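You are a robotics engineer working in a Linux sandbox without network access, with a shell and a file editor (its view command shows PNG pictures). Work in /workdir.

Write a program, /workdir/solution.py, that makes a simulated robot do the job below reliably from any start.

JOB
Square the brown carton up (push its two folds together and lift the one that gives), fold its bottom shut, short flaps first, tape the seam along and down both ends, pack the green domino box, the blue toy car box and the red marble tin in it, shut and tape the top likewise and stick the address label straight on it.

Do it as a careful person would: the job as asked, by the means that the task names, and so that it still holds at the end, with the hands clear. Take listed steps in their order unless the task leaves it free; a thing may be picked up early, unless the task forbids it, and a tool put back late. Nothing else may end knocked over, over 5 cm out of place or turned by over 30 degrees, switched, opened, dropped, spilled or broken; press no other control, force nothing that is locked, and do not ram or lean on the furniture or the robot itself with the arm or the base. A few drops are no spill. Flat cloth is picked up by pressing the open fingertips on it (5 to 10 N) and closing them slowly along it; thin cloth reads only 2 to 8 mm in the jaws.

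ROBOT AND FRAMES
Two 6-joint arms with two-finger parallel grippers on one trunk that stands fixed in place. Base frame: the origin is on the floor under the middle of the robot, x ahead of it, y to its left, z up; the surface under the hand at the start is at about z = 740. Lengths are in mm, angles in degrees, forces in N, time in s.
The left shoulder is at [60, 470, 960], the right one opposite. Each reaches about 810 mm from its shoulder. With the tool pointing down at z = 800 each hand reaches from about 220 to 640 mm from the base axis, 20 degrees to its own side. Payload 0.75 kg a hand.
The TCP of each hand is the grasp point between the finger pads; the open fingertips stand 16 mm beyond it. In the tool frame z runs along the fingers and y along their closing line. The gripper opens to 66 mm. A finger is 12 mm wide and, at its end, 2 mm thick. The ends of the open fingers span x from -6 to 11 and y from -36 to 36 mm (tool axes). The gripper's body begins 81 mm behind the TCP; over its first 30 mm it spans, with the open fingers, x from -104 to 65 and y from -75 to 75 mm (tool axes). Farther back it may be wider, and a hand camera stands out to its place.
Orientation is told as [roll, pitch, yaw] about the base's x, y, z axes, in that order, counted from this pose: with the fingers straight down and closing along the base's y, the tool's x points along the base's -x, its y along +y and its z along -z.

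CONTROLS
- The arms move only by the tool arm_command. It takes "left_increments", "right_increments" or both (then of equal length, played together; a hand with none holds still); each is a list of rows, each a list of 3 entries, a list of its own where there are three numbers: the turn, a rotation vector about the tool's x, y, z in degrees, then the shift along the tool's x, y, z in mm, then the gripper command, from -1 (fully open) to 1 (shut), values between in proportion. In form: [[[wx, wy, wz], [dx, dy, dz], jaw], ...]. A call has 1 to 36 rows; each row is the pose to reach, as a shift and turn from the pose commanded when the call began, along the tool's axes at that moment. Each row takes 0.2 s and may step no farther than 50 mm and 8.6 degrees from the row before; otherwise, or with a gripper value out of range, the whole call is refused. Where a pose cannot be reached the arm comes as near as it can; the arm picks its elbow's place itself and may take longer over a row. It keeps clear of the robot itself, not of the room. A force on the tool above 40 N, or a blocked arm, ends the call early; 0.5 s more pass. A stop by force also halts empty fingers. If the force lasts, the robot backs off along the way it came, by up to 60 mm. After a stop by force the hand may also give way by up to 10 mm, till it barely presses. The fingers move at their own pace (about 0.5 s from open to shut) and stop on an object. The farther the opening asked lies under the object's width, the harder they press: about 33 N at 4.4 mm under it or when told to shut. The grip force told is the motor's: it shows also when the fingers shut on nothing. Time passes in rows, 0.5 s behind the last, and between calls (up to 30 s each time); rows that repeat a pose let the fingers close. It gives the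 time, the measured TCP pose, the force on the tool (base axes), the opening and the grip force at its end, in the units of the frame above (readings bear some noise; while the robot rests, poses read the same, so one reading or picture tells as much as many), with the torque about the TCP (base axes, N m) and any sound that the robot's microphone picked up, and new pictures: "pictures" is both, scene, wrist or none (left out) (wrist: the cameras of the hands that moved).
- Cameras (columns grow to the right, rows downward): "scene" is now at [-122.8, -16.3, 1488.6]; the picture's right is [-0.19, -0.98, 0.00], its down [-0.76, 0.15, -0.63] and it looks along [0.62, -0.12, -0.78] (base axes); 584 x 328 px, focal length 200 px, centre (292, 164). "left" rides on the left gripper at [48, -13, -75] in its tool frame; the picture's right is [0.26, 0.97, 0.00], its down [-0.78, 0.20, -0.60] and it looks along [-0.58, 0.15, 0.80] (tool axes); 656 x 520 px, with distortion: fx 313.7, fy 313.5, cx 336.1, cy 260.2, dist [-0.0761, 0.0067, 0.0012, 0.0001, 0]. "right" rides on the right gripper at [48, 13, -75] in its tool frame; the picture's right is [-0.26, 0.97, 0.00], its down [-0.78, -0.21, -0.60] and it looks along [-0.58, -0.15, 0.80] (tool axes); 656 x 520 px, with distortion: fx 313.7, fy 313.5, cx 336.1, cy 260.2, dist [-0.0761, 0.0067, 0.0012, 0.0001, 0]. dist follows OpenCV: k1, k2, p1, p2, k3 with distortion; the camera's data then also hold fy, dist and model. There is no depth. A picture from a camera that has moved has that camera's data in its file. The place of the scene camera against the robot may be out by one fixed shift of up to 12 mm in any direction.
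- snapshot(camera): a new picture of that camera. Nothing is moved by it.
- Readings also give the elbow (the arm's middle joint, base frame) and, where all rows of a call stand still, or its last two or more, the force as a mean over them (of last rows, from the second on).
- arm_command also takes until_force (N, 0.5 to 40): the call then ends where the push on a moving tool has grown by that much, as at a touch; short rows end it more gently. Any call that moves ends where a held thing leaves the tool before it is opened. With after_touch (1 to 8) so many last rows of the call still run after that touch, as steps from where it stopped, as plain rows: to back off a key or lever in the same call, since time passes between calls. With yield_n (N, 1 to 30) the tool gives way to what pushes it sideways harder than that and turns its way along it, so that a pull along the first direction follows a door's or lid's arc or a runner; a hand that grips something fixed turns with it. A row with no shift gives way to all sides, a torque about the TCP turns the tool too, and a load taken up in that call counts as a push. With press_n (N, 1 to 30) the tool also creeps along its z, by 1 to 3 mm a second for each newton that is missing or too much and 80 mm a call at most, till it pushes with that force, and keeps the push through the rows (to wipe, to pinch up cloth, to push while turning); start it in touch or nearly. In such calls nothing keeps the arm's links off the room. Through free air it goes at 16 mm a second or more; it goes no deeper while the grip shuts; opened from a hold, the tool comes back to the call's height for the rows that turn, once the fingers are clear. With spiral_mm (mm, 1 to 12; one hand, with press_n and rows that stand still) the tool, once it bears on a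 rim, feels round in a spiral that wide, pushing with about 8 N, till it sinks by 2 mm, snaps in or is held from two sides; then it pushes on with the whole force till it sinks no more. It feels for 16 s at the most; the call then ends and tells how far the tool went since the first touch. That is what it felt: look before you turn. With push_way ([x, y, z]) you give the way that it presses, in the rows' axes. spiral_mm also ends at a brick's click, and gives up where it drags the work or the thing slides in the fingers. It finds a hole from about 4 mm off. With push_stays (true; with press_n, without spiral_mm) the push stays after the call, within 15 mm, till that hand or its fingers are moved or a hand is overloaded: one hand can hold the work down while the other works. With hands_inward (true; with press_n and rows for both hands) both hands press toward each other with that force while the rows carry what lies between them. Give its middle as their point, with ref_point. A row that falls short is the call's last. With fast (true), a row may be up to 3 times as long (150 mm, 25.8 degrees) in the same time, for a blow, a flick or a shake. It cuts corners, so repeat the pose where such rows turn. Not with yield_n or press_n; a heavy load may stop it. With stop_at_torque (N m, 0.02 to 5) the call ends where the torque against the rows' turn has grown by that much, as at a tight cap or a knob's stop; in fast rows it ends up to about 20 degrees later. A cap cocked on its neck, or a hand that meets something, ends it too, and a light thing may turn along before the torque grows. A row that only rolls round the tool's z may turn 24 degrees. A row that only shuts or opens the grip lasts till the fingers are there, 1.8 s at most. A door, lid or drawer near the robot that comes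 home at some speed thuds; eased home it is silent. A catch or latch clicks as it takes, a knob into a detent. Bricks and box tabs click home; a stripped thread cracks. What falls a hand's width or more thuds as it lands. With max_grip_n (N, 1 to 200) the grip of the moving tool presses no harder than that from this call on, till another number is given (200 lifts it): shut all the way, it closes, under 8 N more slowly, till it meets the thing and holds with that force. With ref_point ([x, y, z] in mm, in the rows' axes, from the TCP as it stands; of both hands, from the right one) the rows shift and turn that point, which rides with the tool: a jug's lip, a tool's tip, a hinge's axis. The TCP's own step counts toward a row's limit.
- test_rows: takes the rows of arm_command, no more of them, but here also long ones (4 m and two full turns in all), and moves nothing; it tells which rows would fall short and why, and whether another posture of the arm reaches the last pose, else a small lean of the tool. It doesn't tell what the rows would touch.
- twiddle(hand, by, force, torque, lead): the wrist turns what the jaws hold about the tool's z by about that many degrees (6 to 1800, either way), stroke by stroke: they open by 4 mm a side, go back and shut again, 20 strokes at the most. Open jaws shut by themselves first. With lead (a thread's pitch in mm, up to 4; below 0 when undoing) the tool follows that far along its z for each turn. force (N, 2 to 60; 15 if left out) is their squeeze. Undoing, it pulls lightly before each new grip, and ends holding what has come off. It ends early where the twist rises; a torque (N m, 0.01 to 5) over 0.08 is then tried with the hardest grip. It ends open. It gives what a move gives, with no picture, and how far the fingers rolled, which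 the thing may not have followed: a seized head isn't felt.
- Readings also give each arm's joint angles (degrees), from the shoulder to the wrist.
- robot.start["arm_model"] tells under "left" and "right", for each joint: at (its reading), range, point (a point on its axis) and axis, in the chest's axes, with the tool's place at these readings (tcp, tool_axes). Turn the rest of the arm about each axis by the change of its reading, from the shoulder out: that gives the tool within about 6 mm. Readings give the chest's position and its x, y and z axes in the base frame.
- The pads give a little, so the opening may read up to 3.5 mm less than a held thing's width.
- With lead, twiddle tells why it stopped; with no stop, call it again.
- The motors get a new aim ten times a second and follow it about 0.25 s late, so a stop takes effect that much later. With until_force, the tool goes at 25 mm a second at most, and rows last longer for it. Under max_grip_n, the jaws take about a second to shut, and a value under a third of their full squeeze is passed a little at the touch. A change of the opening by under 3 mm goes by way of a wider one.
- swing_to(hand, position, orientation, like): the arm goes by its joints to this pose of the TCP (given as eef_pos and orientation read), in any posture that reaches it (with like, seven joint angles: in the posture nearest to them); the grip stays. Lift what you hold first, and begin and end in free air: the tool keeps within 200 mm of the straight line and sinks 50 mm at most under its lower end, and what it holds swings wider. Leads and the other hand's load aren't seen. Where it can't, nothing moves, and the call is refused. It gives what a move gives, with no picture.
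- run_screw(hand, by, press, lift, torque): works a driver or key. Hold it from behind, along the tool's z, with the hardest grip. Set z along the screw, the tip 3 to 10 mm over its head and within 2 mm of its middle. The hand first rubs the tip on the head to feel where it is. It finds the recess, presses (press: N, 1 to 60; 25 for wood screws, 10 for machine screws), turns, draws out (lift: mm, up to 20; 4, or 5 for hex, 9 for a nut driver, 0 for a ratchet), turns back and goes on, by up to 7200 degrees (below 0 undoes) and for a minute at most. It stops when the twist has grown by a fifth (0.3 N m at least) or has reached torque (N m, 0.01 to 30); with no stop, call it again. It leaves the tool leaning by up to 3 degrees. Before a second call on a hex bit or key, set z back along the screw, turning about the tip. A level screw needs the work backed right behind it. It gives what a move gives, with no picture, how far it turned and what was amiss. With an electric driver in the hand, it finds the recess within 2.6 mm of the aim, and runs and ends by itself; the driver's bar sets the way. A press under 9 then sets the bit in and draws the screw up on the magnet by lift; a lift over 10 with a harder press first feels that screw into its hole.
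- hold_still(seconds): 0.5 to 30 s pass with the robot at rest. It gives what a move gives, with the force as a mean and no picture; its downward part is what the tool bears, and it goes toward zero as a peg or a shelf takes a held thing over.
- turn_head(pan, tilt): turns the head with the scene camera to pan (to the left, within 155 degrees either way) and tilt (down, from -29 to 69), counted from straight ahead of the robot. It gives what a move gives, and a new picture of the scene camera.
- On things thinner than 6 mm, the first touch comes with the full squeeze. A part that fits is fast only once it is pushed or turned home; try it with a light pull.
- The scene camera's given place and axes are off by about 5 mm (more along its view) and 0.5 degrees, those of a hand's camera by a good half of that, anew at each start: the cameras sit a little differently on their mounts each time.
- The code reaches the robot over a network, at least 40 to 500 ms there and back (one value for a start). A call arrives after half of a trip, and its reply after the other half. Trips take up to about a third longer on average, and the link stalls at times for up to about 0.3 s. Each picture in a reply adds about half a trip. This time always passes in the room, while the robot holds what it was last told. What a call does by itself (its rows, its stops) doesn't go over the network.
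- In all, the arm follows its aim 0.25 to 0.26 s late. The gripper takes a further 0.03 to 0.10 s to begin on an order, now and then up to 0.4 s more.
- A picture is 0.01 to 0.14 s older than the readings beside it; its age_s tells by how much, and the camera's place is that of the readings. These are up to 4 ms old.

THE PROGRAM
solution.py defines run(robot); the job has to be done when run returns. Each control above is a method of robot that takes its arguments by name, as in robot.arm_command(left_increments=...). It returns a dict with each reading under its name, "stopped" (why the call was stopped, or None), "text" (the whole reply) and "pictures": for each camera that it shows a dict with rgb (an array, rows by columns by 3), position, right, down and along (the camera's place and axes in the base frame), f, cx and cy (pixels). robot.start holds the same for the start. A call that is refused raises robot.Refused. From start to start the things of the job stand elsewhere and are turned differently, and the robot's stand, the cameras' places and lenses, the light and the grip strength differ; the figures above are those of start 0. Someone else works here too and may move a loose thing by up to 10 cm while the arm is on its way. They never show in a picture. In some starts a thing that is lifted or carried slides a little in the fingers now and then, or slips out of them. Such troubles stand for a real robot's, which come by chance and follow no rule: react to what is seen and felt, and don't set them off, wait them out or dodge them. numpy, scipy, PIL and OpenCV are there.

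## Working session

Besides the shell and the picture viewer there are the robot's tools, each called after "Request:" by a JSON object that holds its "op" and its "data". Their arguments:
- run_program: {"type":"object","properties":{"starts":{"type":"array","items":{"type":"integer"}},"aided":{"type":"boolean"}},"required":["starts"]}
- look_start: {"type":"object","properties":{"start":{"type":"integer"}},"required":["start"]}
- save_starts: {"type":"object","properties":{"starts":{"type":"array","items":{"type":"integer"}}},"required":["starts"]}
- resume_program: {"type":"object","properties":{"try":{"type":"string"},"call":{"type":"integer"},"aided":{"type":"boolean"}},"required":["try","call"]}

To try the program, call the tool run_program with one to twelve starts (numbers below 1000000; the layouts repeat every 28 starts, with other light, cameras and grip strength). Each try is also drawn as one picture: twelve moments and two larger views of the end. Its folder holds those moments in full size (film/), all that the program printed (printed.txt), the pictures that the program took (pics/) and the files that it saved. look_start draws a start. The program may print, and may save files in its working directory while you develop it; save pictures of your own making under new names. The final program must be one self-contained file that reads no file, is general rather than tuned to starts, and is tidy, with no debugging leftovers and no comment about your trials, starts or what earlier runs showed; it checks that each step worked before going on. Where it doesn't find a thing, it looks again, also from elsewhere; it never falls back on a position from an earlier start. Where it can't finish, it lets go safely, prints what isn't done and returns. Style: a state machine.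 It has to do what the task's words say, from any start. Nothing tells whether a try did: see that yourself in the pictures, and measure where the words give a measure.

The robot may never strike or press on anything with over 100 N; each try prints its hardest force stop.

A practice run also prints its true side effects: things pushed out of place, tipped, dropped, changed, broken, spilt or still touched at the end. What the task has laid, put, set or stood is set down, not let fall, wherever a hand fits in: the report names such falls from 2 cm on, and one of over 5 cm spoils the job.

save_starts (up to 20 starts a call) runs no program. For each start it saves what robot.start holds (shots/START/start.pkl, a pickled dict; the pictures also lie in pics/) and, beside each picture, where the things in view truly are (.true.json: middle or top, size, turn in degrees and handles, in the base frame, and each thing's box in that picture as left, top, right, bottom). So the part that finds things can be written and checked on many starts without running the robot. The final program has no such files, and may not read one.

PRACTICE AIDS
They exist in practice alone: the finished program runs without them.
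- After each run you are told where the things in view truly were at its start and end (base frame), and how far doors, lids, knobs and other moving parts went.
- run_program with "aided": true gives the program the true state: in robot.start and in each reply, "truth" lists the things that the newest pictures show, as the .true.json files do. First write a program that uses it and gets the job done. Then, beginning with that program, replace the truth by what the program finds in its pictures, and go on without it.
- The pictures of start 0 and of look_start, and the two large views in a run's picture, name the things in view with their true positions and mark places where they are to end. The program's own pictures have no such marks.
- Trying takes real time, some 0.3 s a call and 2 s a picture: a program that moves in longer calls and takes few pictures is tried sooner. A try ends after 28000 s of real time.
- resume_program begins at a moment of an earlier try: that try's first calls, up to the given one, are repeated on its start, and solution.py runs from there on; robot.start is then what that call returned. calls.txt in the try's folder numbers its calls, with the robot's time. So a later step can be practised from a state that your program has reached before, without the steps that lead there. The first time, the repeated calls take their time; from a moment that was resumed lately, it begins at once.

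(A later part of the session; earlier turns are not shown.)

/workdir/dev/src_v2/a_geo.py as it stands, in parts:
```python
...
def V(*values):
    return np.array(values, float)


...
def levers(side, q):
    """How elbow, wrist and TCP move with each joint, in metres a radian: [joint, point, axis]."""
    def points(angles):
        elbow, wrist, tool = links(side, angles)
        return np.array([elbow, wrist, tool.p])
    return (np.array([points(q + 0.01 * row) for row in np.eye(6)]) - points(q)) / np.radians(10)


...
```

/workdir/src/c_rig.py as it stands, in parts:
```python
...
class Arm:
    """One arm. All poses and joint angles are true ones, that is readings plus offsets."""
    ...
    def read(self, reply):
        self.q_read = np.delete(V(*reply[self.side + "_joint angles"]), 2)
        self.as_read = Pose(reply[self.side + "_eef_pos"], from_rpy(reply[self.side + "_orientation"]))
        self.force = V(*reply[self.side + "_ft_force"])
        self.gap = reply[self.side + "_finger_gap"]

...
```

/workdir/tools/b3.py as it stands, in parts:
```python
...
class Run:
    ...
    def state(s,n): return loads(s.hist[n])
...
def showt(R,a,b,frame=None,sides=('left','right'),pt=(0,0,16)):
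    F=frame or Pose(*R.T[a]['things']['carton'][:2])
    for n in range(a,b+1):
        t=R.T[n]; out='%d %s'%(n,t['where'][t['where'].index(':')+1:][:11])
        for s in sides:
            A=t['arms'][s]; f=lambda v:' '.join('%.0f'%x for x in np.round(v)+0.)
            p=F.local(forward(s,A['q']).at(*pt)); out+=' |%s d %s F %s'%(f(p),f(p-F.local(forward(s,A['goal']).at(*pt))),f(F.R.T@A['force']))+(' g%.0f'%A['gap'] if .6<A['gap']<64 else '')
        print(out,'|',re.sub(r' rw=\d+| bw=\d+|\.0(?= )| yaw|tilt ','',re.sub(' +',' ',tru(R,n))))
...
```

```bash
cd /workdir && cat src/a_geo.py src/d_cam.py; cat tools/b3.py; cat tools/log
```

```text
import re
from collections import Counter, namedtuple
from functools import cached_property, partial

import numpy as np
import cv2
from scipy.linalg import block_diag
from scipy.sparse import coo_matrix
from scipy.sparse.csgraph import connected_components, shortest_path
from scipy.spatial import ConvexHull
from scipy.spatial.transform import Rotation

# ---------------------------------------------------------------- geometry

TABLE = 740.0
UP = np.array([0.0, 0.0, 1.0])
TOOL_DOWN = np.diag([-1.0, 1.0, -1.0])


def V(*values):
    return np.array(values, float)


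def norm(v):
    return float(np.linalg.norm(v))


def unit(v):
    return np.asarray(v, float) / norm(v)


def wrap(angle, period=360.0):
    return (angle + period / 2) % period - period / 2


def sind(angle):
    return np.sin(np.radians(angle))


def cosd(angle):
    return np.cos(np.radians(angle))


def heading(v):
    return float(np.degrees(np.arctan2(v[1], v[0])))


def Rx(a):
    c, s = cosd(a), sind(a)
    return np.array([[1, 0, 0], [0, c, -s], [0, s, c]])


def Ry(a):
    c, s = cosd(a), sind(a)
    return np.array([[c, 0, s], [0, 1, 0], [-s, 0, c]])


def Rz(a):
    c, s = cosd(a), sind(a)
    return np.array([[c, -s, 0], [s, c, 0], [0, 0, 1]])


def turn(vector):
    """Rotation matrix of a rotation vector in degrees."""
    return cv2.Rodrigues(np.radians(np.asarray(vector, float)))[0]


def turn_of(R):
    """Rotation vector, in degrees, of a rotation matrix."""
    return Rotation.from_matrix(R).as_rotvec(degrees=True)


def from_rpy(angles):
    return Rz(angles[2]) @ Ry(angles[1]) @ Rx(angles[0]) @ TOOL_DOWN


def to_rpy(R):
    return Rotation.from_matrix(R @ TOOL_DOWN).as_euler("xyz", degrees=True)


def axes(z, x=None, y=None):
    """Axes with the given z, and with x or y as near as can be to the given one."""
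    z = unit(z)
    if x is not None:
        y = np.cross(z, x)
    x = unit(np.cross(y, z))
    return np.column_stack([x, np.cross(z, x), z])


class Pose:
    """A rigid frame. pose @ other chains frames; pose.at(...) maps points out of it."""

    def __init__(self, p, R=None):
        self.p = np.array(p, float)
        self.R = np.eye(3) if R is None else np.array(R, float)

    def __matmul__(self, other):
        return Pose(self.p + self.R @ other.p, self.R @ other.R)

    def __add__(self, shift):
        return Pose(self.p + shift, self.R)

    def __sub__(self, shift):
        return Pose(self.p - shift, self.R)

    def inv(self):
        return Pose(-self.R.T @ self.p, self.R.T)

    def at(self, *point):
        return np.asarray(point[0] if len(point) == 1 else point, float) @ self.R.T + self.p

    def local(self, points):
        return (np.asarray(points, float) - self.p) @ self.R

    def shifted(self, *shift):
        return Pose(self.at(*shift), self.R)

    def turned(self, vector, about):
        R = turn(vector)
        return Pose(about + R @ (self.p - about), R @ self.R)

    def blend(self, other, t):
        return Pose(self.p + t * (other.p - self.p), self.R @ turn(t * turn_of(self.R.T @ other.R)))

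    def gap(self, other):
        return norm(self.p - other.p), norm(turn_of(self.R.T @ other.R))

    @property
    def yaw(self):
        return heading(self.R[:, 0])


class Trouble(Exception):
    """A step that did not work out."""


# ---------------------------------------------------------------- arm kinematics

SHOULDER = {"left": V(60, 470, 960), "right": V(60, -470, 960)}
BASE = {side: Pose(point) for side, point in SHOULDER.items()}      # where calibration finds the shoulders to be
SIDE = {"left": 1.0, "right": -1.0}
UPPER_ARM, ELBOW_KINK, FOREARM, HAND = 305.94, 11.31, 300.0, 199.8
JOINT_LOW = V(-175, -104, 2, -175, -105, -175)
JOINT_HIGH = V(175, 70, 178, 175, 126, 175)


def links(side, q, base=None):
    """Elbow, wrist centre and tool pose at the given joint angles, with the arm on its true base or another."""
    s, base = -SIDE[side], base or BASE[side]
    waist = base.R @ Rz(s * q[0])
    elbow = base.p + UPPER_ARM * (waist @ Ry(q[1] + ELBOW_KINK))[:, 2]
    forearm = waist @ Ry(q[1] + q[2])
    wrist = elbow + FOREARM * forearm[:, 2]
    R = forearm @ Rz(s * q[3]) @ Ry(q[4]) @ Rz(s * q[5])
    return elbow, wrist, Pose(wrist + HAND * R[:, 2], R)


def forward(side, q, base=None):
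    return links(side, q, base)[2]


def levers(side, q):
    """How elbow, wrist and TCP move with each joint, in metres a radian: [joint, point, axis]."""
    def points(angles):
        elbow, wrist, tool = links(side, angles)
        return np.array([elbow, wrist, tool.p])
    return (np.array([points(q + 0.01 * row) for row in np.eye(6)]) - points(q)) / np.radians(10)


def postures(side, pose):
    """The two sets of joint angles that give a tool pose (none if it is too far)."""
    s, pose = -SIDE[side], BASE[side].inv() @ pose
    w = pose.p - HAND * pose.R[:, 2]
    d = norm(w)
    if not 60 < d < UPPER_ARM + FOREARM - 0.3:
        return []
    lean = np.degrees(np.arctan2(np.hypot(w[0], w[1]), w[2]))
    q2 = lean - ELBOW_KINK - np.degrees(np.arccos((UPPER_ARM**2 + d * d - FOREARM**2) / (2 * UPPER_ARM * d)))
    q3 = lean - q2 + np.degrees(np.arccos((FOREARM**2 + d * d - UPPER_ARM**2) / (2 * FOREARM * d)))
    M = (Rz(heading(w)) @ Ry(q2 + q3)).T @ pose.R
    q4, q6 = heading(M[:, 2]), heading([-M[2, 0], M[2, 1]])
    q5 = np.degrees(np.arccos(np.clip(M[2, 2], -1, 1)))
    return [V(s * heading(w), q2, q3, s * wrap(q4 + flip), sign * q5, s * wrap(q6 + flip))
            for flip, sign in ((0, 1), (180, -1))]


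def nearest_posture(side, pose, near):
    options = [near + wrap(q - near) for q in postures(side, pose)]
    return min(options, key=lambda q: norm(q - near)) if options else None


def within_reach(side, pose, reach=588.0):
    """The pose, leant about the fingertips toward the shoulder as far as the reach demands."""
    tips = pose.at(0, 0, 16)
    for _ in range(40):
        wrist = pose.at(0, 0, -HAND)
        if norm(wrist - SHOULDER[side]) <= reach:
            break
        pose = pose.turned(unit(np.cross(wrist - tips, SHOULDER[side] - tips)), tips)
    return pose


def raised(side, q, rise):
    """Joint angles that put the TCP higher without use of the wrist, which may be near its dead point."""
    target, q = forward(side, q).p + rise * UP, np.array(q)
    for _ in range(3):
        q[:3] += np.degrees(np.linalg.solve(levers(side, q)[:3, 2].T, (target - forward(side, q).p) / 1000))
    return q


def slack(q):
    """Degrees left to the nearest joint limit; a nearly straight elbow counts as one."""
    return float(min(np.min(q - JOINT_LOW), np.min(JOINT_HIGH - q), q[2] - 22))

# ---------------------------------------------------------------- cameras and colours


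NEAREST_EDGE = 225      # the robot's stand hides the table nearer than this


def mount_of(data):
    """The pose (x right, y down, z along) that the robot tells for a picture."""
    return Pose(data["position"], axes(data["along"], x=data["right"]))


def ramp(values, low, high):
    return np.clip((values - low) / (high - low), 0, 1)


class Camera:
    """A picture, freed of lens distortion, with the pose that it was taken from."""

    def __init__(self, data, pose, hands=(), table_colour=None):
        rgb = np.asarray(data["rgb"], np.uint8)
        zoom = 2 if data["f"] < 250 else 1
        self.pose, self.hands, self.table_colour = pose, hands, table_colour
        self.size = (rgb.shape[1] * zoom, rgb.shape[0] * zoom)
        self.f, self.centre = data["f"] * zoom * 0.96, V(data["cx"], data["cy"]) * zoom
        lens = np.array([[data["f"], 0, data["cx"]], [0, data.get("fy", data["f"]), data["cy"]], [0, 0, 1]])
        ideal = np.array([[self.f, 0, self.centre[0]], [0, self.f, self.centre[1]], [0, 0, 1]])
        maps = cv2.initUndistortRectifyMap(lens, V(*data.get("dist", np.zeros(5))), None, ideal, self.size, cv2.CV_32FC1)
        self.rgb = cv2.remap(rgb, *maps, cv2.INTER_CUBIC, borderMode=cv2.BORDER_REPLICATE)

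    def project(self, points):
        local = self.pose.local(points)
        return self.centre + self.f * local[..., :2] / np.maximum(local[..., 2:], 1.0)

    def on_level(self, pixel, z):
        ray = self.pose.R @ np.append((pixel - self.centre) / self.f, 1)
        return self.pose.p + ray * (z - self.pose.p[2]) / min(ray[2], -1e-3)

    def silhouette(self, parts, near=12.0):
        """The mask that convex parts, each given by its corner points, cover in the picture."""
        mask = np.zeros(self.size[::-1], np.uint8)
        for points in parts:
            local = self.pose.local(points)
            ahead, behind = local[local[:, 2] >= near], local[local[:, 2] < near][:, None]
            cuts = ahead + (behind - ahead) * (ahead[:, 2:] - near) / (ahead[:, 2:] - behind[:, :, 2:])
            local = np.vstack([ahead, cuts.reshape(-1, 3)])
            if len(local):
                pixels = np.clip(self.centre + self.f * local[:, :2] / local[:, 2:], -2e4, 2e4)
                cv2.fillConvexPoly(mask, cv2.convexHull(np.round(16 * pixels).astype(np.int32)), 1, cv2.LINE_8, 4)
        return mask

    @cached_property
    def clear(self):
        """Where the robot is not in the way."""
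        return 1 - cv2.dilate(self.silhouette(self.hands), np.ones((7, 7), np.uint8))

    def pixels_at(self, points):
        """Rows and columns of those points that the picture shows."""
        pixels = np.round(self.project(points)).astype(int)
        columns, rows = pixels[((pixels >= 0) & (pixels < self.size)).all(1)].T
        return rows[self.clear[rows, columns] > 0], columns[self.clear[rows, columns] > 0]

    @cached_property
    def colours(self):
        """How surely each pixel has each of the job's colours, from 0 to 1, judged against the table's."""
        r, g, b = np.moveaxis(np.log(cv2.GaussianBlur(self.rgb.astype(np.float32), None, 0.8) + 3) - self.table_colour, 2, 0)
        warm, cool, light = r - g, b - g, np.maximum(np.maximum(r, g), b)
        lit = ramp(light, -1.35, -0.95)
        brownish = ramp(cool, -0.09, -0.19) * ramp(warm, -0.12, -0.02) * ramp(warm + 0.6 * cool, 0.22, 0.08) * lit
        return {"lit": lit, "brown": brownish, "table": ramp(np.hypot(warm, cool), 0.14, 0.1) * ramp(np.abs(g), 0.7, 0.5),
                "orange": brownish * ramp(warm - cool, 0.5, 0.7) * ramp(warm, 0.12, 0.2),
                "red": ramp(warm + 0.4 * cool, 0.3, 0.55) * lit,
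                "green": ramp(warm + cool, -0.2, -0.45) * ramp(cool, 0.15, 0.05) * ramp(warm, -0.15, -0.25) * lit,
                "blue": ramp(cool - warm, 0.45, 0.7) * ramp(cool, 0.15, 0.28) * lit,
                "yellow": ramp(cool, -0.3, -0.6) * ramp(warm + 0.15 * cool, 0.08, 0) * ramp(light, 0, 0.3),
                "white": ramp(light - 2.5 * np.maximum(warm, -0.14), 0.55, 0.85) * ramp(np.hypot(warm + 0.1, cool), 0.24, 0.17)}

    def share(self, colour, points):
        """How much of a colour the picture shows at these points, and how many of them it shows."""
        seen = self.pixels_at(points)
        return float(self.colours[colour][seen].sum() / max(len(seen[0]), 1)), len(seen[0]) / len(points)


def table_colour(cameras):
    """The colour that these pictures show the bare table in, as logarithms."""
    points = lattice(np.linspace(300, 700, 40), np.linspace(-560, 420, 60), (TABLE,))
    logs = np.log(np.vstack([camera.rgb[camera.pixels_at(points)] for camera in cameras]) + 3.0)
    tints = logs[:, [0, 2]] - logs[:, 1:2]
    middle = V(0.15, -0.12)
    for radius in (0.15, 0.1, 0.07, 0.05, 0.05):
        near = np.linalg.norm(tints - middle, axis=1) < radius
        middle = np.median(tints[near], axis=0) if near.any() else middle
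    return (np.median(logs[near if near.any() else ~near, 1]) + V(middle[0], 0, middle[1])).astype(np.float32)


def table_edge(camera):
    """How far ahead the table begins, or comes out from under the robot's stand."""
    rows = [lattice((x,), range(-500, 300, 5), (TABLE,)) for x in range(400, NEAREST_EDGE - 1, -5)]
    shares = V(*(camera.share("table", row)[0] + camera.share("brown", row)[0] for row in rows))
    return rows[np.cumsum(shares - 0.62).argmax()][0, 0]
import warnings; warnings.simplefilter('ignore')
import glob, json, os, sys, time
exec(compile(''.join(open(f).read() for f in sorted(glob.glob('/workdir/src/[a-y]_*.py')))+open('/workdir/dev/hx.py').read().replace('\nfit = ','\n#').replace('def fit(thing','def fit_logged(thing'),'all','exec'))
from PIL import Image
def save(im,name='a'): Image.fromarray(np.clip(im,0,255).astype(np.uint8)).save(f'/workdir/view/{name}.png')
def start(s): return pickle.load(open(f'/workdir/shots/{s}/start.pkl','rb'))
def outline(im,mask,col=(0,255,255)):
    cv2.drawContours(im,cv2.findContours(mask.astype(np.uint8),cv2.RETR_LIST,cv2.CHAIN_APPROX_NONE)[0],-1,col,1); return im
def sheet(ims,cols,sc=1,name='a'):
    ims=[cv2.resize(np.asarray(i,np.uint8),None,fx=sc,fy=sc,interpolation=cv2.INTER_AREA) for i in ims]; h=max(i.shape[0] for i in ims); w=max(i.shape[1] for i in ims)
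    W=np.zeros((h*((len(ims)+cols-1)//cols),w*cols,3),np.uint8)
    for k,i in enumerate(ims): W[k//cols*h:k//cols*h+i.shape[0],k%cols*w:k%cols*w+i.shape[1]]=i
    save(W,name)
def classes(c):
    C=c.colours; im=np.zeros(c.rgb.shape)+70*C['lit'][...,None]
    for k,col in (('brown',(200,160,90)),('orange',(255,110,0)),('red',(255,0,60)),('green',(0,220,0)),('blue',(0,80,255)),('yellow',(255,255,0)),('white',(255,255,255))): im+=(V(*col)-im)*C[k][...,None]
    return (im*(.3+.7*c.clear[...,None])).astype(np.uint8)
def seg(im,cam,a,b,col=(0,255,255),S=1):
    P=np.linspace(a,b,12); P=P[cam.pose.local(P)[:,2]>20]
    if len(P)>1: cv2.polylines(im,[np.round(((cam.project(P)+.5)*S-.5)*16).astype(np.int32)],False,col,1,cv2.LINE_AA,4)
def gam(im,g=.7): return (255*(im/255.)**g).astype(np.uint8)
def rundir(r): return '/workdir/runs/'+r.replace('/','_start') if '/' in r else glob.glob('/workdir/runs/%s*'%r)[0]
class Run:
    def __init__(s,r):
        s.d=rundir(r); s.__dict__.update(pickle.load(open(s.d+'/dev.pk','rb'))); s.T={t['n']:t for t in s.trace}; s.use()
        s.files=dict(zip(sorted(s.pics),sorted(f for f in glob.glob(s.d+'/pics/*.png') if '/000_' not in f)))
    def use(s): BASE.update({k:Pose(*v) for k,v in s.base.items()})
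    def cam(s,n):
        m=s.pics[n]; d=json.load(open(s.files[n][:-3]+'json')); assert m['name'] in s.files[n],(n,s.files[n]); d['rgb']=np.array(Image.open(s.files[n]).convert('RGB'))
        c=Camera(d,Pose(m['p'],m['R']),m['hands'],m['table']); c.n=n; return c
    def state(s,n): return loads(s.hist[n])
def show(R,a,b,frame=None,sides=('left','right'),pt=(0,0,16)):
    """tips (read | goal) in the carton's frame as believed at call a"""
    F=frame or Pose(*R.T[a]['things']['carton'][:2])
    for n in range(a,b+1):
        t=R.T[n]; out='%d %3.0f %-22s'%(n,t['t'],t['where'][t['where'].index(':')+1:][:22])
        for s in sides:
            A=t['arms'][s]; f=lambda v:' '.join('%4.0f'%x for x in v)
            p=F.local(forward(s,A['q']).at(*pt)); out+=' |%s d%s F%s g%2.0f'%(f(p),f(p-F.local(forward(s,A['goal']).at(*pt))),f(F.R.T@A['force']),A['gap'])
        print(out)
def tru(R,n,F=None):
    SEEN.clear(); SEEN.update({t['name']:t for t in R.T[n]['truth'] or []}); return carton_truth()
def showt(R,a,b,frame=None,sides=('left','right'),pt=(0,0,16)):
    F=frame or Pose(*R.T[a]['things']['carton'][:2])
    for n in range(a,b+1):
        t=R.T[n]; out='%d %s'%(n,t['where'][t['where'].index(':')+1:][:11])
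        for s in sides:
            A=t['arms'][s]; f=lambda v:' '.join('%.0f'%x for x in np.round(v)+0.)
            p=F.local(forward(s,A['q']).at(*pt)); out+=' |%s d %s F %s'%(f(p),f(p-F.local(forward(s,A['goal']).at(*pt))),f(F.R.T@A['force']))+(' g%.0f'%A['gap'] if .6<A['gap']<64 else '')
        print(out,'|',re.sub(r' rw=\d+| bw=\d+|\.0(?= )| yaw|tilt ','',re.sub(' +',' ',tru(R,n))))
def fitview(R,n,k=0,which='after'):
    f=[f for f in R.fits if f['n']==n][k]; t=loads(f[which]); out=[]
    for p in f['pics']:
        c=R.cam(p); im=outline(gam(c.rgb),c.silhouette(t.parts())); cv2.putText(im,str(p),(5,30),0,1,(255,0,0),2); out.append(im[30:550,250:906] if im.shape[1]>700 else im)
    return out
def showroll(R,a,b):
    S=R.state(a); F=S['job']['carton'].pose; hold=S['job']['right'].hold; top=S['job']['crease']+1.75
    for n in range(a+1,b+1):
        t=R.T[n]; A=t['arms']['right']; f=lambda v:' '.join('%.0f'%x for x in np.round(v)+0.)
        G=F.inv()@forward('right',A['q'])@hold; p=G.at(ROLLER); g=(F.inv()@forward('right',A['goal'])@hold).at(ROLLER)
        T={x['name']:x for x in t['truth'] or []}; tg=T.get('red tape gun'); c=T.get('brown carton')
        print(n,t['where'][t['where'].index(':')+1:][:9],f(p-V(0,0,top)),'d',f(p-g),'F',f(F.R.T@A['force']),'pitch %.0f'%np.degrees(np.arctan2(-G.R[2,0],G.R[0,0])),'g%.1f'%A['gap'],*(['gun err',f(F.local(tg['centre'])-G.at(0,0,29))] if tg else []),*(['c',f(F.local(c['centre'])),c['yaw']] if c else []),*t['extra'])
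def gun_axes(t):
    """true axes of the gun from its centre, handle, yaw and tilt"""
    from scipy.optimize import least_squares
    def f(v,R0):
        R=turn(v)@R0; return np.r_[(R@V(-93,-19,0)-(V(*t['handles'][0])-t['centre']))/3, wrap(heading(R[:,0])-t['yaw'])*np.hypot(*R[:2,0]), np.degrees(np.arccos(R[2,2]))-t['tilt']]
    return lambda R0: turn(least_squares(f,np.zeros(3),args=(R0,)).x)@R0
def showgun(R,a,b):
    S=R.state(a); F=S['job']['carton'].pose; hold=S['job']['right'].hold
    for n in range(a+1,b+1):
        t=R.T[n]; A=t['arms']['right']; T={x['name']:x for x in t['truth'] or []}; tg=T.get('red tape gun')
        if not tg: continue
        G=forward('right',A['q'])@hold; Gg=forward('right',A['goal'])@hold; Rt=gun_axes(tg)(G.R)
        ax=lambda M:'%5.1f %5.1f'%(wrap(heading(M[:,2])+90,180),np.degrees(np.arcsin(M[2,2])))
        w=[wrap(heading(x['axis'])+90,180) for k,x in T.items() if 'left' in k and 'flap' in k]
        print(n,t['where'][t['where'].index(':')+1:][:9],'roller normal/tilt: goal',ax(Gg.R),'read',ax(G.R),'true',ax(Rt),'in hand',turn_of(G.R.T@Rt).round(1),'wall',np.round(w[:1],1),*t['extra'])
#!/bin/bash
# log RUN [starts..]: condensed logs (good fits left out)
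r=$1; shift; date +%T
for d in $(if [ $# = 0 ]; then ls -d /workdir/runs/${r}_*; else for s in $@; do echo /workdir/runs/${r}_start$s; done; fi); do echo "-- ${d##*/}"
grep -v '^ *$' $d/printed.txt | python3 -c "
import sys,re
for l in sys.stdin:
    l=l.rstrip(); m=re.search(r'(confirm|has_moved) .* q([-\d.]+) s([\d.]+) d \[([^\]]*)\] \[([^\]]*)\]',l)
    if m and float(m[2])>.72 and max(abs(int(x)) for x in m[4].split())<9 and max(abs(int(x)) for x in m[5].split())<5: continue
    if '== calibrate' in l or '== survey' in l: continue
    l=re.sub(r' \(the readings are.*|; the commanded pose.*| rw=\d+| bw=\d+|\.0(?= )| tilt 9?0(?= )| yaw','',l); print(re.sub(r' +',' ',l).replace('[ ','[').replace('| truth','|')[:${W:-170}])
"; done
```

```bash
cd /workdir && ls runs | tail -12; cat > /tmp/a.py <<'E'
exec(open('/workdir/tools/b3.py').read())
for r in ('066/7','066/14'):
    R=Run(r); ks=sorted(R.hist); print(r,[(k,R.state(k)['state']) for k in ks][:8])
    a=[k for k in ks if R.state(k)['state']=='square']
    showt(R,a[0]+1,a[0]+22) if r=='066/7' else showt(R,a[1]+1,a[1]+24)
E
python3 /tmp/a.py
```

```text
cal_12.pk
cal_22.pk
cal_25.pk
cal_7.pk
cal_8.pk
sight_0.pk
sight_12.pk
sight_22.pk
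sight_25.pk
sight_7.pk
sight_8.pk
truecams.pk
066/7 [(0, 'calibrate'), (43, 'survey'), (49, 'square'), (78, 'recover'), (82, 'square'), (111, 'recover'), (118, 'square'), (142, 'recover')]
50 1386 travel |-135 1 68 d -1 1 -1 F 0 1 -1 |252 -36 257 d 0 1 0 F 0 0 0 | [426 -65 742] -90 0 lw=2
51 1386 travel |-135 1 68 d -1 1 -1 F 1 1 -1 |265 0 81 d 0 0 0 F -1 -1 -1 | [426 -65 742] -90 0 lw=2
52 1387 move>r |-134 0 22 d 0 0 0 F 0 1 3 |265 0 34 d 0 0 1 F 0 1 3 | [426 -65 742] -90 0 lw=2
53 1389 check_ |-134 0 22 d 0 0 0 F 0 1 3 |265 0 34 d 0 0 1 F 0 1 3 | [426 -65 742] -90 0 lw=2
54 1390 move>r |-129 3 3 d -3 3 3 F -11 -8 7 |256 0 10 d 0 0 -1 F 0 -4 3 | [426 -64 742] -90 0 lw=2
55 1391 press> |-125 1 2 d 1 1 3 F -31 -2 5 |254 1 10 d -2 1 -1 F 28 -4 3 | [426 -62 742] -90 0 lw=2
56 1393 lift>m |-124 2 3 d 0 2 3 F -33 -7 3 |253 2 34 d -1 2 2 F 26 -3 -1 | [427 -63 742] -90 0 lw=10
57 1393 lift>m |-120 3 2 d 0 3 3 F -27 -7 2 |251 2 61 d -2 2 5 F 19 -2 0 | [427 -67 742] -90 0 lw=19
58 1393 lift>m |-115 4 3 d -1 4 3 F -23 -7 5 |248 2 81 d -3 2 6 F 13 -1 -1 | [428 -73 742] -90 0 lw=27
59 1393 lift>m |-101 -3 3 d 5 -3 1 F -11 -4 1 |243 0 98 d -6 0 4 F 7 -1 -2 | [423 -87 742] -89 0 lw=37
60 1393 lift>p |-101 -3 3 d 5 -3 1 F -11 -4 1 |243 0 98 d -6 0 4 F 7 -1 -2 | [423 -87 742] -89 0 lw=37
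61 1394 lift>m |-91 -4 5 d 5 -4 0 F 0 4 -2 |240 0 116 d -5 0 4 F 4 -1 -3 | [422 -97 743] -89 0 lw=44
62 1394 lift>m |-68 -3 9 d 3 -3 -2 F -8 -5 2 |234 0 144 d -3 0 4 F 3 0 -4 | [ 423 -121 748] -89 1 lw=57
63 1394 lift>m |-42 -1 9 d 0 -1 -3 F -1 1 0 |226 0 163 d -2 0 4 F 3 -1 -3 | [ 424 -146 748] -89 1 lw=71
64 1394 lift>m |-3 0 10 d -2 0 -4 F -7 -5 1 |219 0 173 d -1 0 4 F 3 -1 -3 | [ 425 -184 749] -89 1 lw=88
65 1394 lift>p |-3 0 10 d -2 0 -4 F -7 -5 1 |219 0 173 d -1 0 4 F 3 -1 -3 | [ 425 -185 749] -89 1 lw=89
66 1395 press> |-2 1 11 d -1 1 -4 F -6 -6 2 |219 0 173 d -1 0 5 F 0 -1 0 | [ 427 -185 750] -89 2 lw=89
67 1396 move>r |-85 0 125 d 0 0 0 F 5 6 -4 |219 -1 173 d -1 -1 5 F 0 1 1 | [ 420 -141 742] -87 0 lw=24
68 1397 park>t |-532 13 307 d 0 1 2 F -1 1 0 |220 -1 172 d -1 -1 4 F -1 0 0 | [ 420 -141 742] -87 0 lw=24
69 1400 bend>m |-532 13 307 d 0 1 2 F 0 0 1 |159 -4 155 d 1 -4 -8 F 3 -6 -1 | [ 420 -141 742] -87 0 lw=24
70 1401 bend>m |-532 13 307 d 0 1 2 F -1 1 0 |93 -2 117 d 2 -2 -6 F 5 -5 0 | [ 420 -141 742] -87 0 lw=24
71 1402 bend>m |-532 12 306 d 0 0 2 F 1 0 0 |210 0 168 d 0 0 0 F -2 7 0 | [ 420 -141 742] -87 0 lw=24
066/14 [(0, 'calibrate'), (43, 'survey'), (49, 'square'), (80, 'recover'), (84, 'square'), (110, 'stand_up'), (125, 'fold_bottom_ends'), (138, 'fold_bottom_sides')]
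85 1386 travel |-132 -15 71 d 1 0 1 F 2 2 0 |251 -28 298 d 0 0 1 F -1 2 0 | [ 486 -104 742] -95 0 lw=26
86 1386 travel |-133 -16 71 d 1 -1 0 F 2 3 0 |245 0 150 d 0 0 0 F 0 -1 -2 | [ 486 -104 742] -95 0 lw=26 rt=1
87 1387 move>r |-134 -16 23 d 0 -1 0 F 1 2 2 |245 -1 103 d -1 -1 1 F 0 2 1 | [ 486 -104 742] -95 0 lw=26 rt=1
88 1388 settle |-134 -17 21 d 0 -2 -1 F 0 1 2 |245 0 99 d 0 0 -3 F 0 3 -1 | [ 486 -104 742] -95 0 lw=26 rt=1
89 1388 settle |-134 -15 22 d 0 0 -1 F 0 -1 -1 |246 0 104 d 1 0 2 F 2 -3 -1 | [ 486 -104 742] -95 0 lw=26 rt=1
90 1389 check_ |-134 -15 22 d 0 0 -1 F 0 -1 -1 |246 0 104 d 1 0 2 F 2 -3 -1 | [ 486 -104 742] -95 0 lw=26 rt=1
91 1390 move>r |-129 -12 2 d -3 3 2 F -8 -9 3 |238 1 81 d 1 1 1 F 2 -4 1 | [ 486 -102 742] -95 0 lw=26 rt=1
92 1391 press> |-123 -14 2 d 3 1 2 F -14 -1 6 |233 1 82 d -5 1 2 F 13 -6 5 | [ 484 -107 742] -94 0 lw=30 rt=1
93 1394 lift>m |-109 -20 4 d 7 -5 -2 F -11 -10 1 |217 -1 118 d -8 -1 6 F 3 0 -2 | [ 479 -120 743] -93 0 lw=46 rt=1
94 1394 lift>m |-94 -22 11 d 7 -7 0 F -9 -11 2 |202 -2 142 d -6 -2 2 F 1 0 -4 | [ 477 -133 742] -93 0 lw=58 rt=1
95 1394 lift>m |-79 -16 18 d 4 -1 6 F 4 7 -3 |183 -2 161 d -3 -2 2 F 1 -2 -4 | [ 480 -148 744] -94 1 lw=70 rt=1
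96 1394 lift>m |-58 -14 15 d 0 1 1 F -1 1 4 |162 -1 168 d -1 -1 0 F 4 -7 -1 | [ 479 -173 743] -94 1 lw=89 rt=1
97 1394 lift>p |-58 -14 15 d 0 1 1 F -1 1 4 |162 -1 168 d -1 -1 0 F 4 -7 -1 | [ 479 -173 743] -94 1 lw=89 rt=1
98 1395 press> |-60 -15 10 d -2 0 -4 F -3 -5 2 |161 -1 167 d -2 -1 -1 F 2 -3 10 | [ 479 -173 742] -94 0 lw=89 rt=1
99 1396 move>r |-144 -16 126 d -1 -1 1 F 3 5 -3 |162 -1 166 d -1 -1 -2 F 2 -3 10 | [ 479 -173 742] -94 0 lw=89 rt=1
100 1397 park>t |-571 -118 306 d -1 -1 1 F 0 2 2 |161 -1 167 d -2 -1 -1 F 2 -2 10 | [ 479 -173 742] -94 0 lw=89 rt=1
101 1400 bend>m |-571 -118 306 d -1 -1 1 F 0 1 1 |98 -4 160 d -3 -4 -4 F 3 -7 5 | [ 479 -173 742] -94 0 lw=112 rt=1
102 1401 bend>m |-570 -117 306 d -1 0 2 F 0 2 2 |28 4 125 d 1 4 9 F 11 -9 12 | [ 490 -161 742] -94 0 lw=135 rt=1
103 1402 bend>m |-570 -117 306 d -1 0 2 F 0 1 1 |154 0 167 d 1 0 -2 F -2 8 -1 | [ 484 -169 742] -94 0 lw=92 rt=1
104 1400 bend>m |-570 -117 306 d -1 0 2 F 0 1 0 |98 -2 163 d -3 -2 -1 F 3 -5 6 | [ 484 -169 742] -94 0 lw=110 rt=1
105 1401 bend>m |-570 -117 306 d -1 0 2 F -1 1 0 |28 3 125 d 1 3 9 F 11 -9 13 | [ 492 -162 742] -94 0 lw=135 rt=1
106 1402 bend>m |-570 -117 306 d -1 0 2 F 0 1 -1 |166 0 166 d 1 0 -1 F -3 8 1 | [ 487 -172 742] -94 0 lw=88 rt=1
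107 1403 move>r |-570 -117 306 d -1 0 2 F 0 1 0 |196 0 239 d 1 0 2 F -1 0 -4 | [ 487 -172 742] -94 0 lw=86 rt=1
108 1405 look_a |-570 -117 306 d -1 0 2 F 0 0 0 |243 -31 347 d 0 0 2 F 0 2 1 | [ 487 -172 742] -94 0 lw=86 rt=1
```

```bash
cd /workdir && cat > /tmp/a.py <<'E'
exec(open('/workdir/tools/b3.py').read())
np.set_printoptions(precision=2)
for r,ns in (('066/7',(64,65,66,67)),('066/14',(96,97,98))):
    R=Run(r)
    for n in ns:
        A=R.T[n]['arms']['right']; print(n,'q-goal',A['q']-A['goal'],'q',A['q'].round(0),'play',A['play'],'push',A['push'],'F',A['force'], 'trim',A['trim'])
    a=Arm('right'); print('give',a.SOFTNESS*(levers('right',A['q'])[:,2]@V(0,0,-12)))
E
python3 /tmp/a.py; grep -n "^6[4-7]" runs/066_start7/calls.txt | cut -c1-300
```

```text
64 q-goal [ 0.2  -0.69  0.09  0.   -0.2   0.23] q [ 18.  10. 105.  20.  60.   8.] play [array([ 1., -1., -1., -1.,  1.,  1.])] push [-0.  3.  0.] F [-0.8 -3.2 -2.9] trim [0. 0. 0. 0. 0. 0.]
65 q-goal [ 0.2  -0.69  0.09  0.   -0.2   0.23] q [ 18.  10. 105.  20.  60.   8.] play [ 1. -1. -1. -1.  1.  1.] push [-0.  3.  0.] F [-0.8 -3.2 -2.9] trim [0. 0. 0. 0. 0. 0.]
66 q-goal [ 0.3  -0.69 -0.11 -0.4   0.2   0.23] q [ 18.  10. 105.  20.  61.   8.] play [array([ 1., -1., -1., -1.,  1.,  1.])] push [ -0.   2. -12.] F [-0.9 -0.4  0.3] trim [0. 0. 0. 0. 0. 0.]
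67 q-goal [ 0.3  -0.69 -0.11 -0.4   0.3  -0.07] q [ 18.  10. 105.  20.  61.   8.] play [ 1. -1. -1. -1.  1.  1.] push [ -0.   2. -12.] F [ 1.3 -0.1  1.4] trim [0. 0. 0. 0. 0. 0.]
give [ 0.01  1.02  0.7  -0.46  0.04  0.  ]
96 q-goal [ 0.12  0.   -0.02  0.1   0.12 -0.23] q [18. 20. 92. 19. 62. 16.] play [array([ 1.,  1., -1., -1.,  1.,  1.])] push [0.31 2.98 0.  ] F [-7.5 -3.3 -1.1] trim [ 0.    0.02  0.    0.   -0.    0.  ]
97 q-goal [ 0.12  0.   -0.02  0.1   0.12 -0.23] q [18. 20. 92. 19. 62. 16.] play [ 1.  1. -1. -1.  1.  1.] push [0.31 2.98 0.  ] F [-7.5 -3.3 -1.1] trim [ 0.    0.02  0.    0.   -0.    0.  ]
98 q-goal [ 0.22  0.2  -0.12  0.    0.12 -0.03] q [18. 20. 92. 19. 62. 16.] play [array([ 1.,  1., -1., -1.,  1.,  1.])] push [  0.2    1.99 -12.  ] F [-2.8 -2.1  9.9] trim [ 0.    0.02  0.    0.   -0.    0.  ]
give [ 0.    1.16  0.73 -0.45  0.06  0.  ]
64:64 163.3 s arm_command
65:65 163.7 s snapshot
66:66 165.6 s arm_command
67:67 168.9 s arm_command
```

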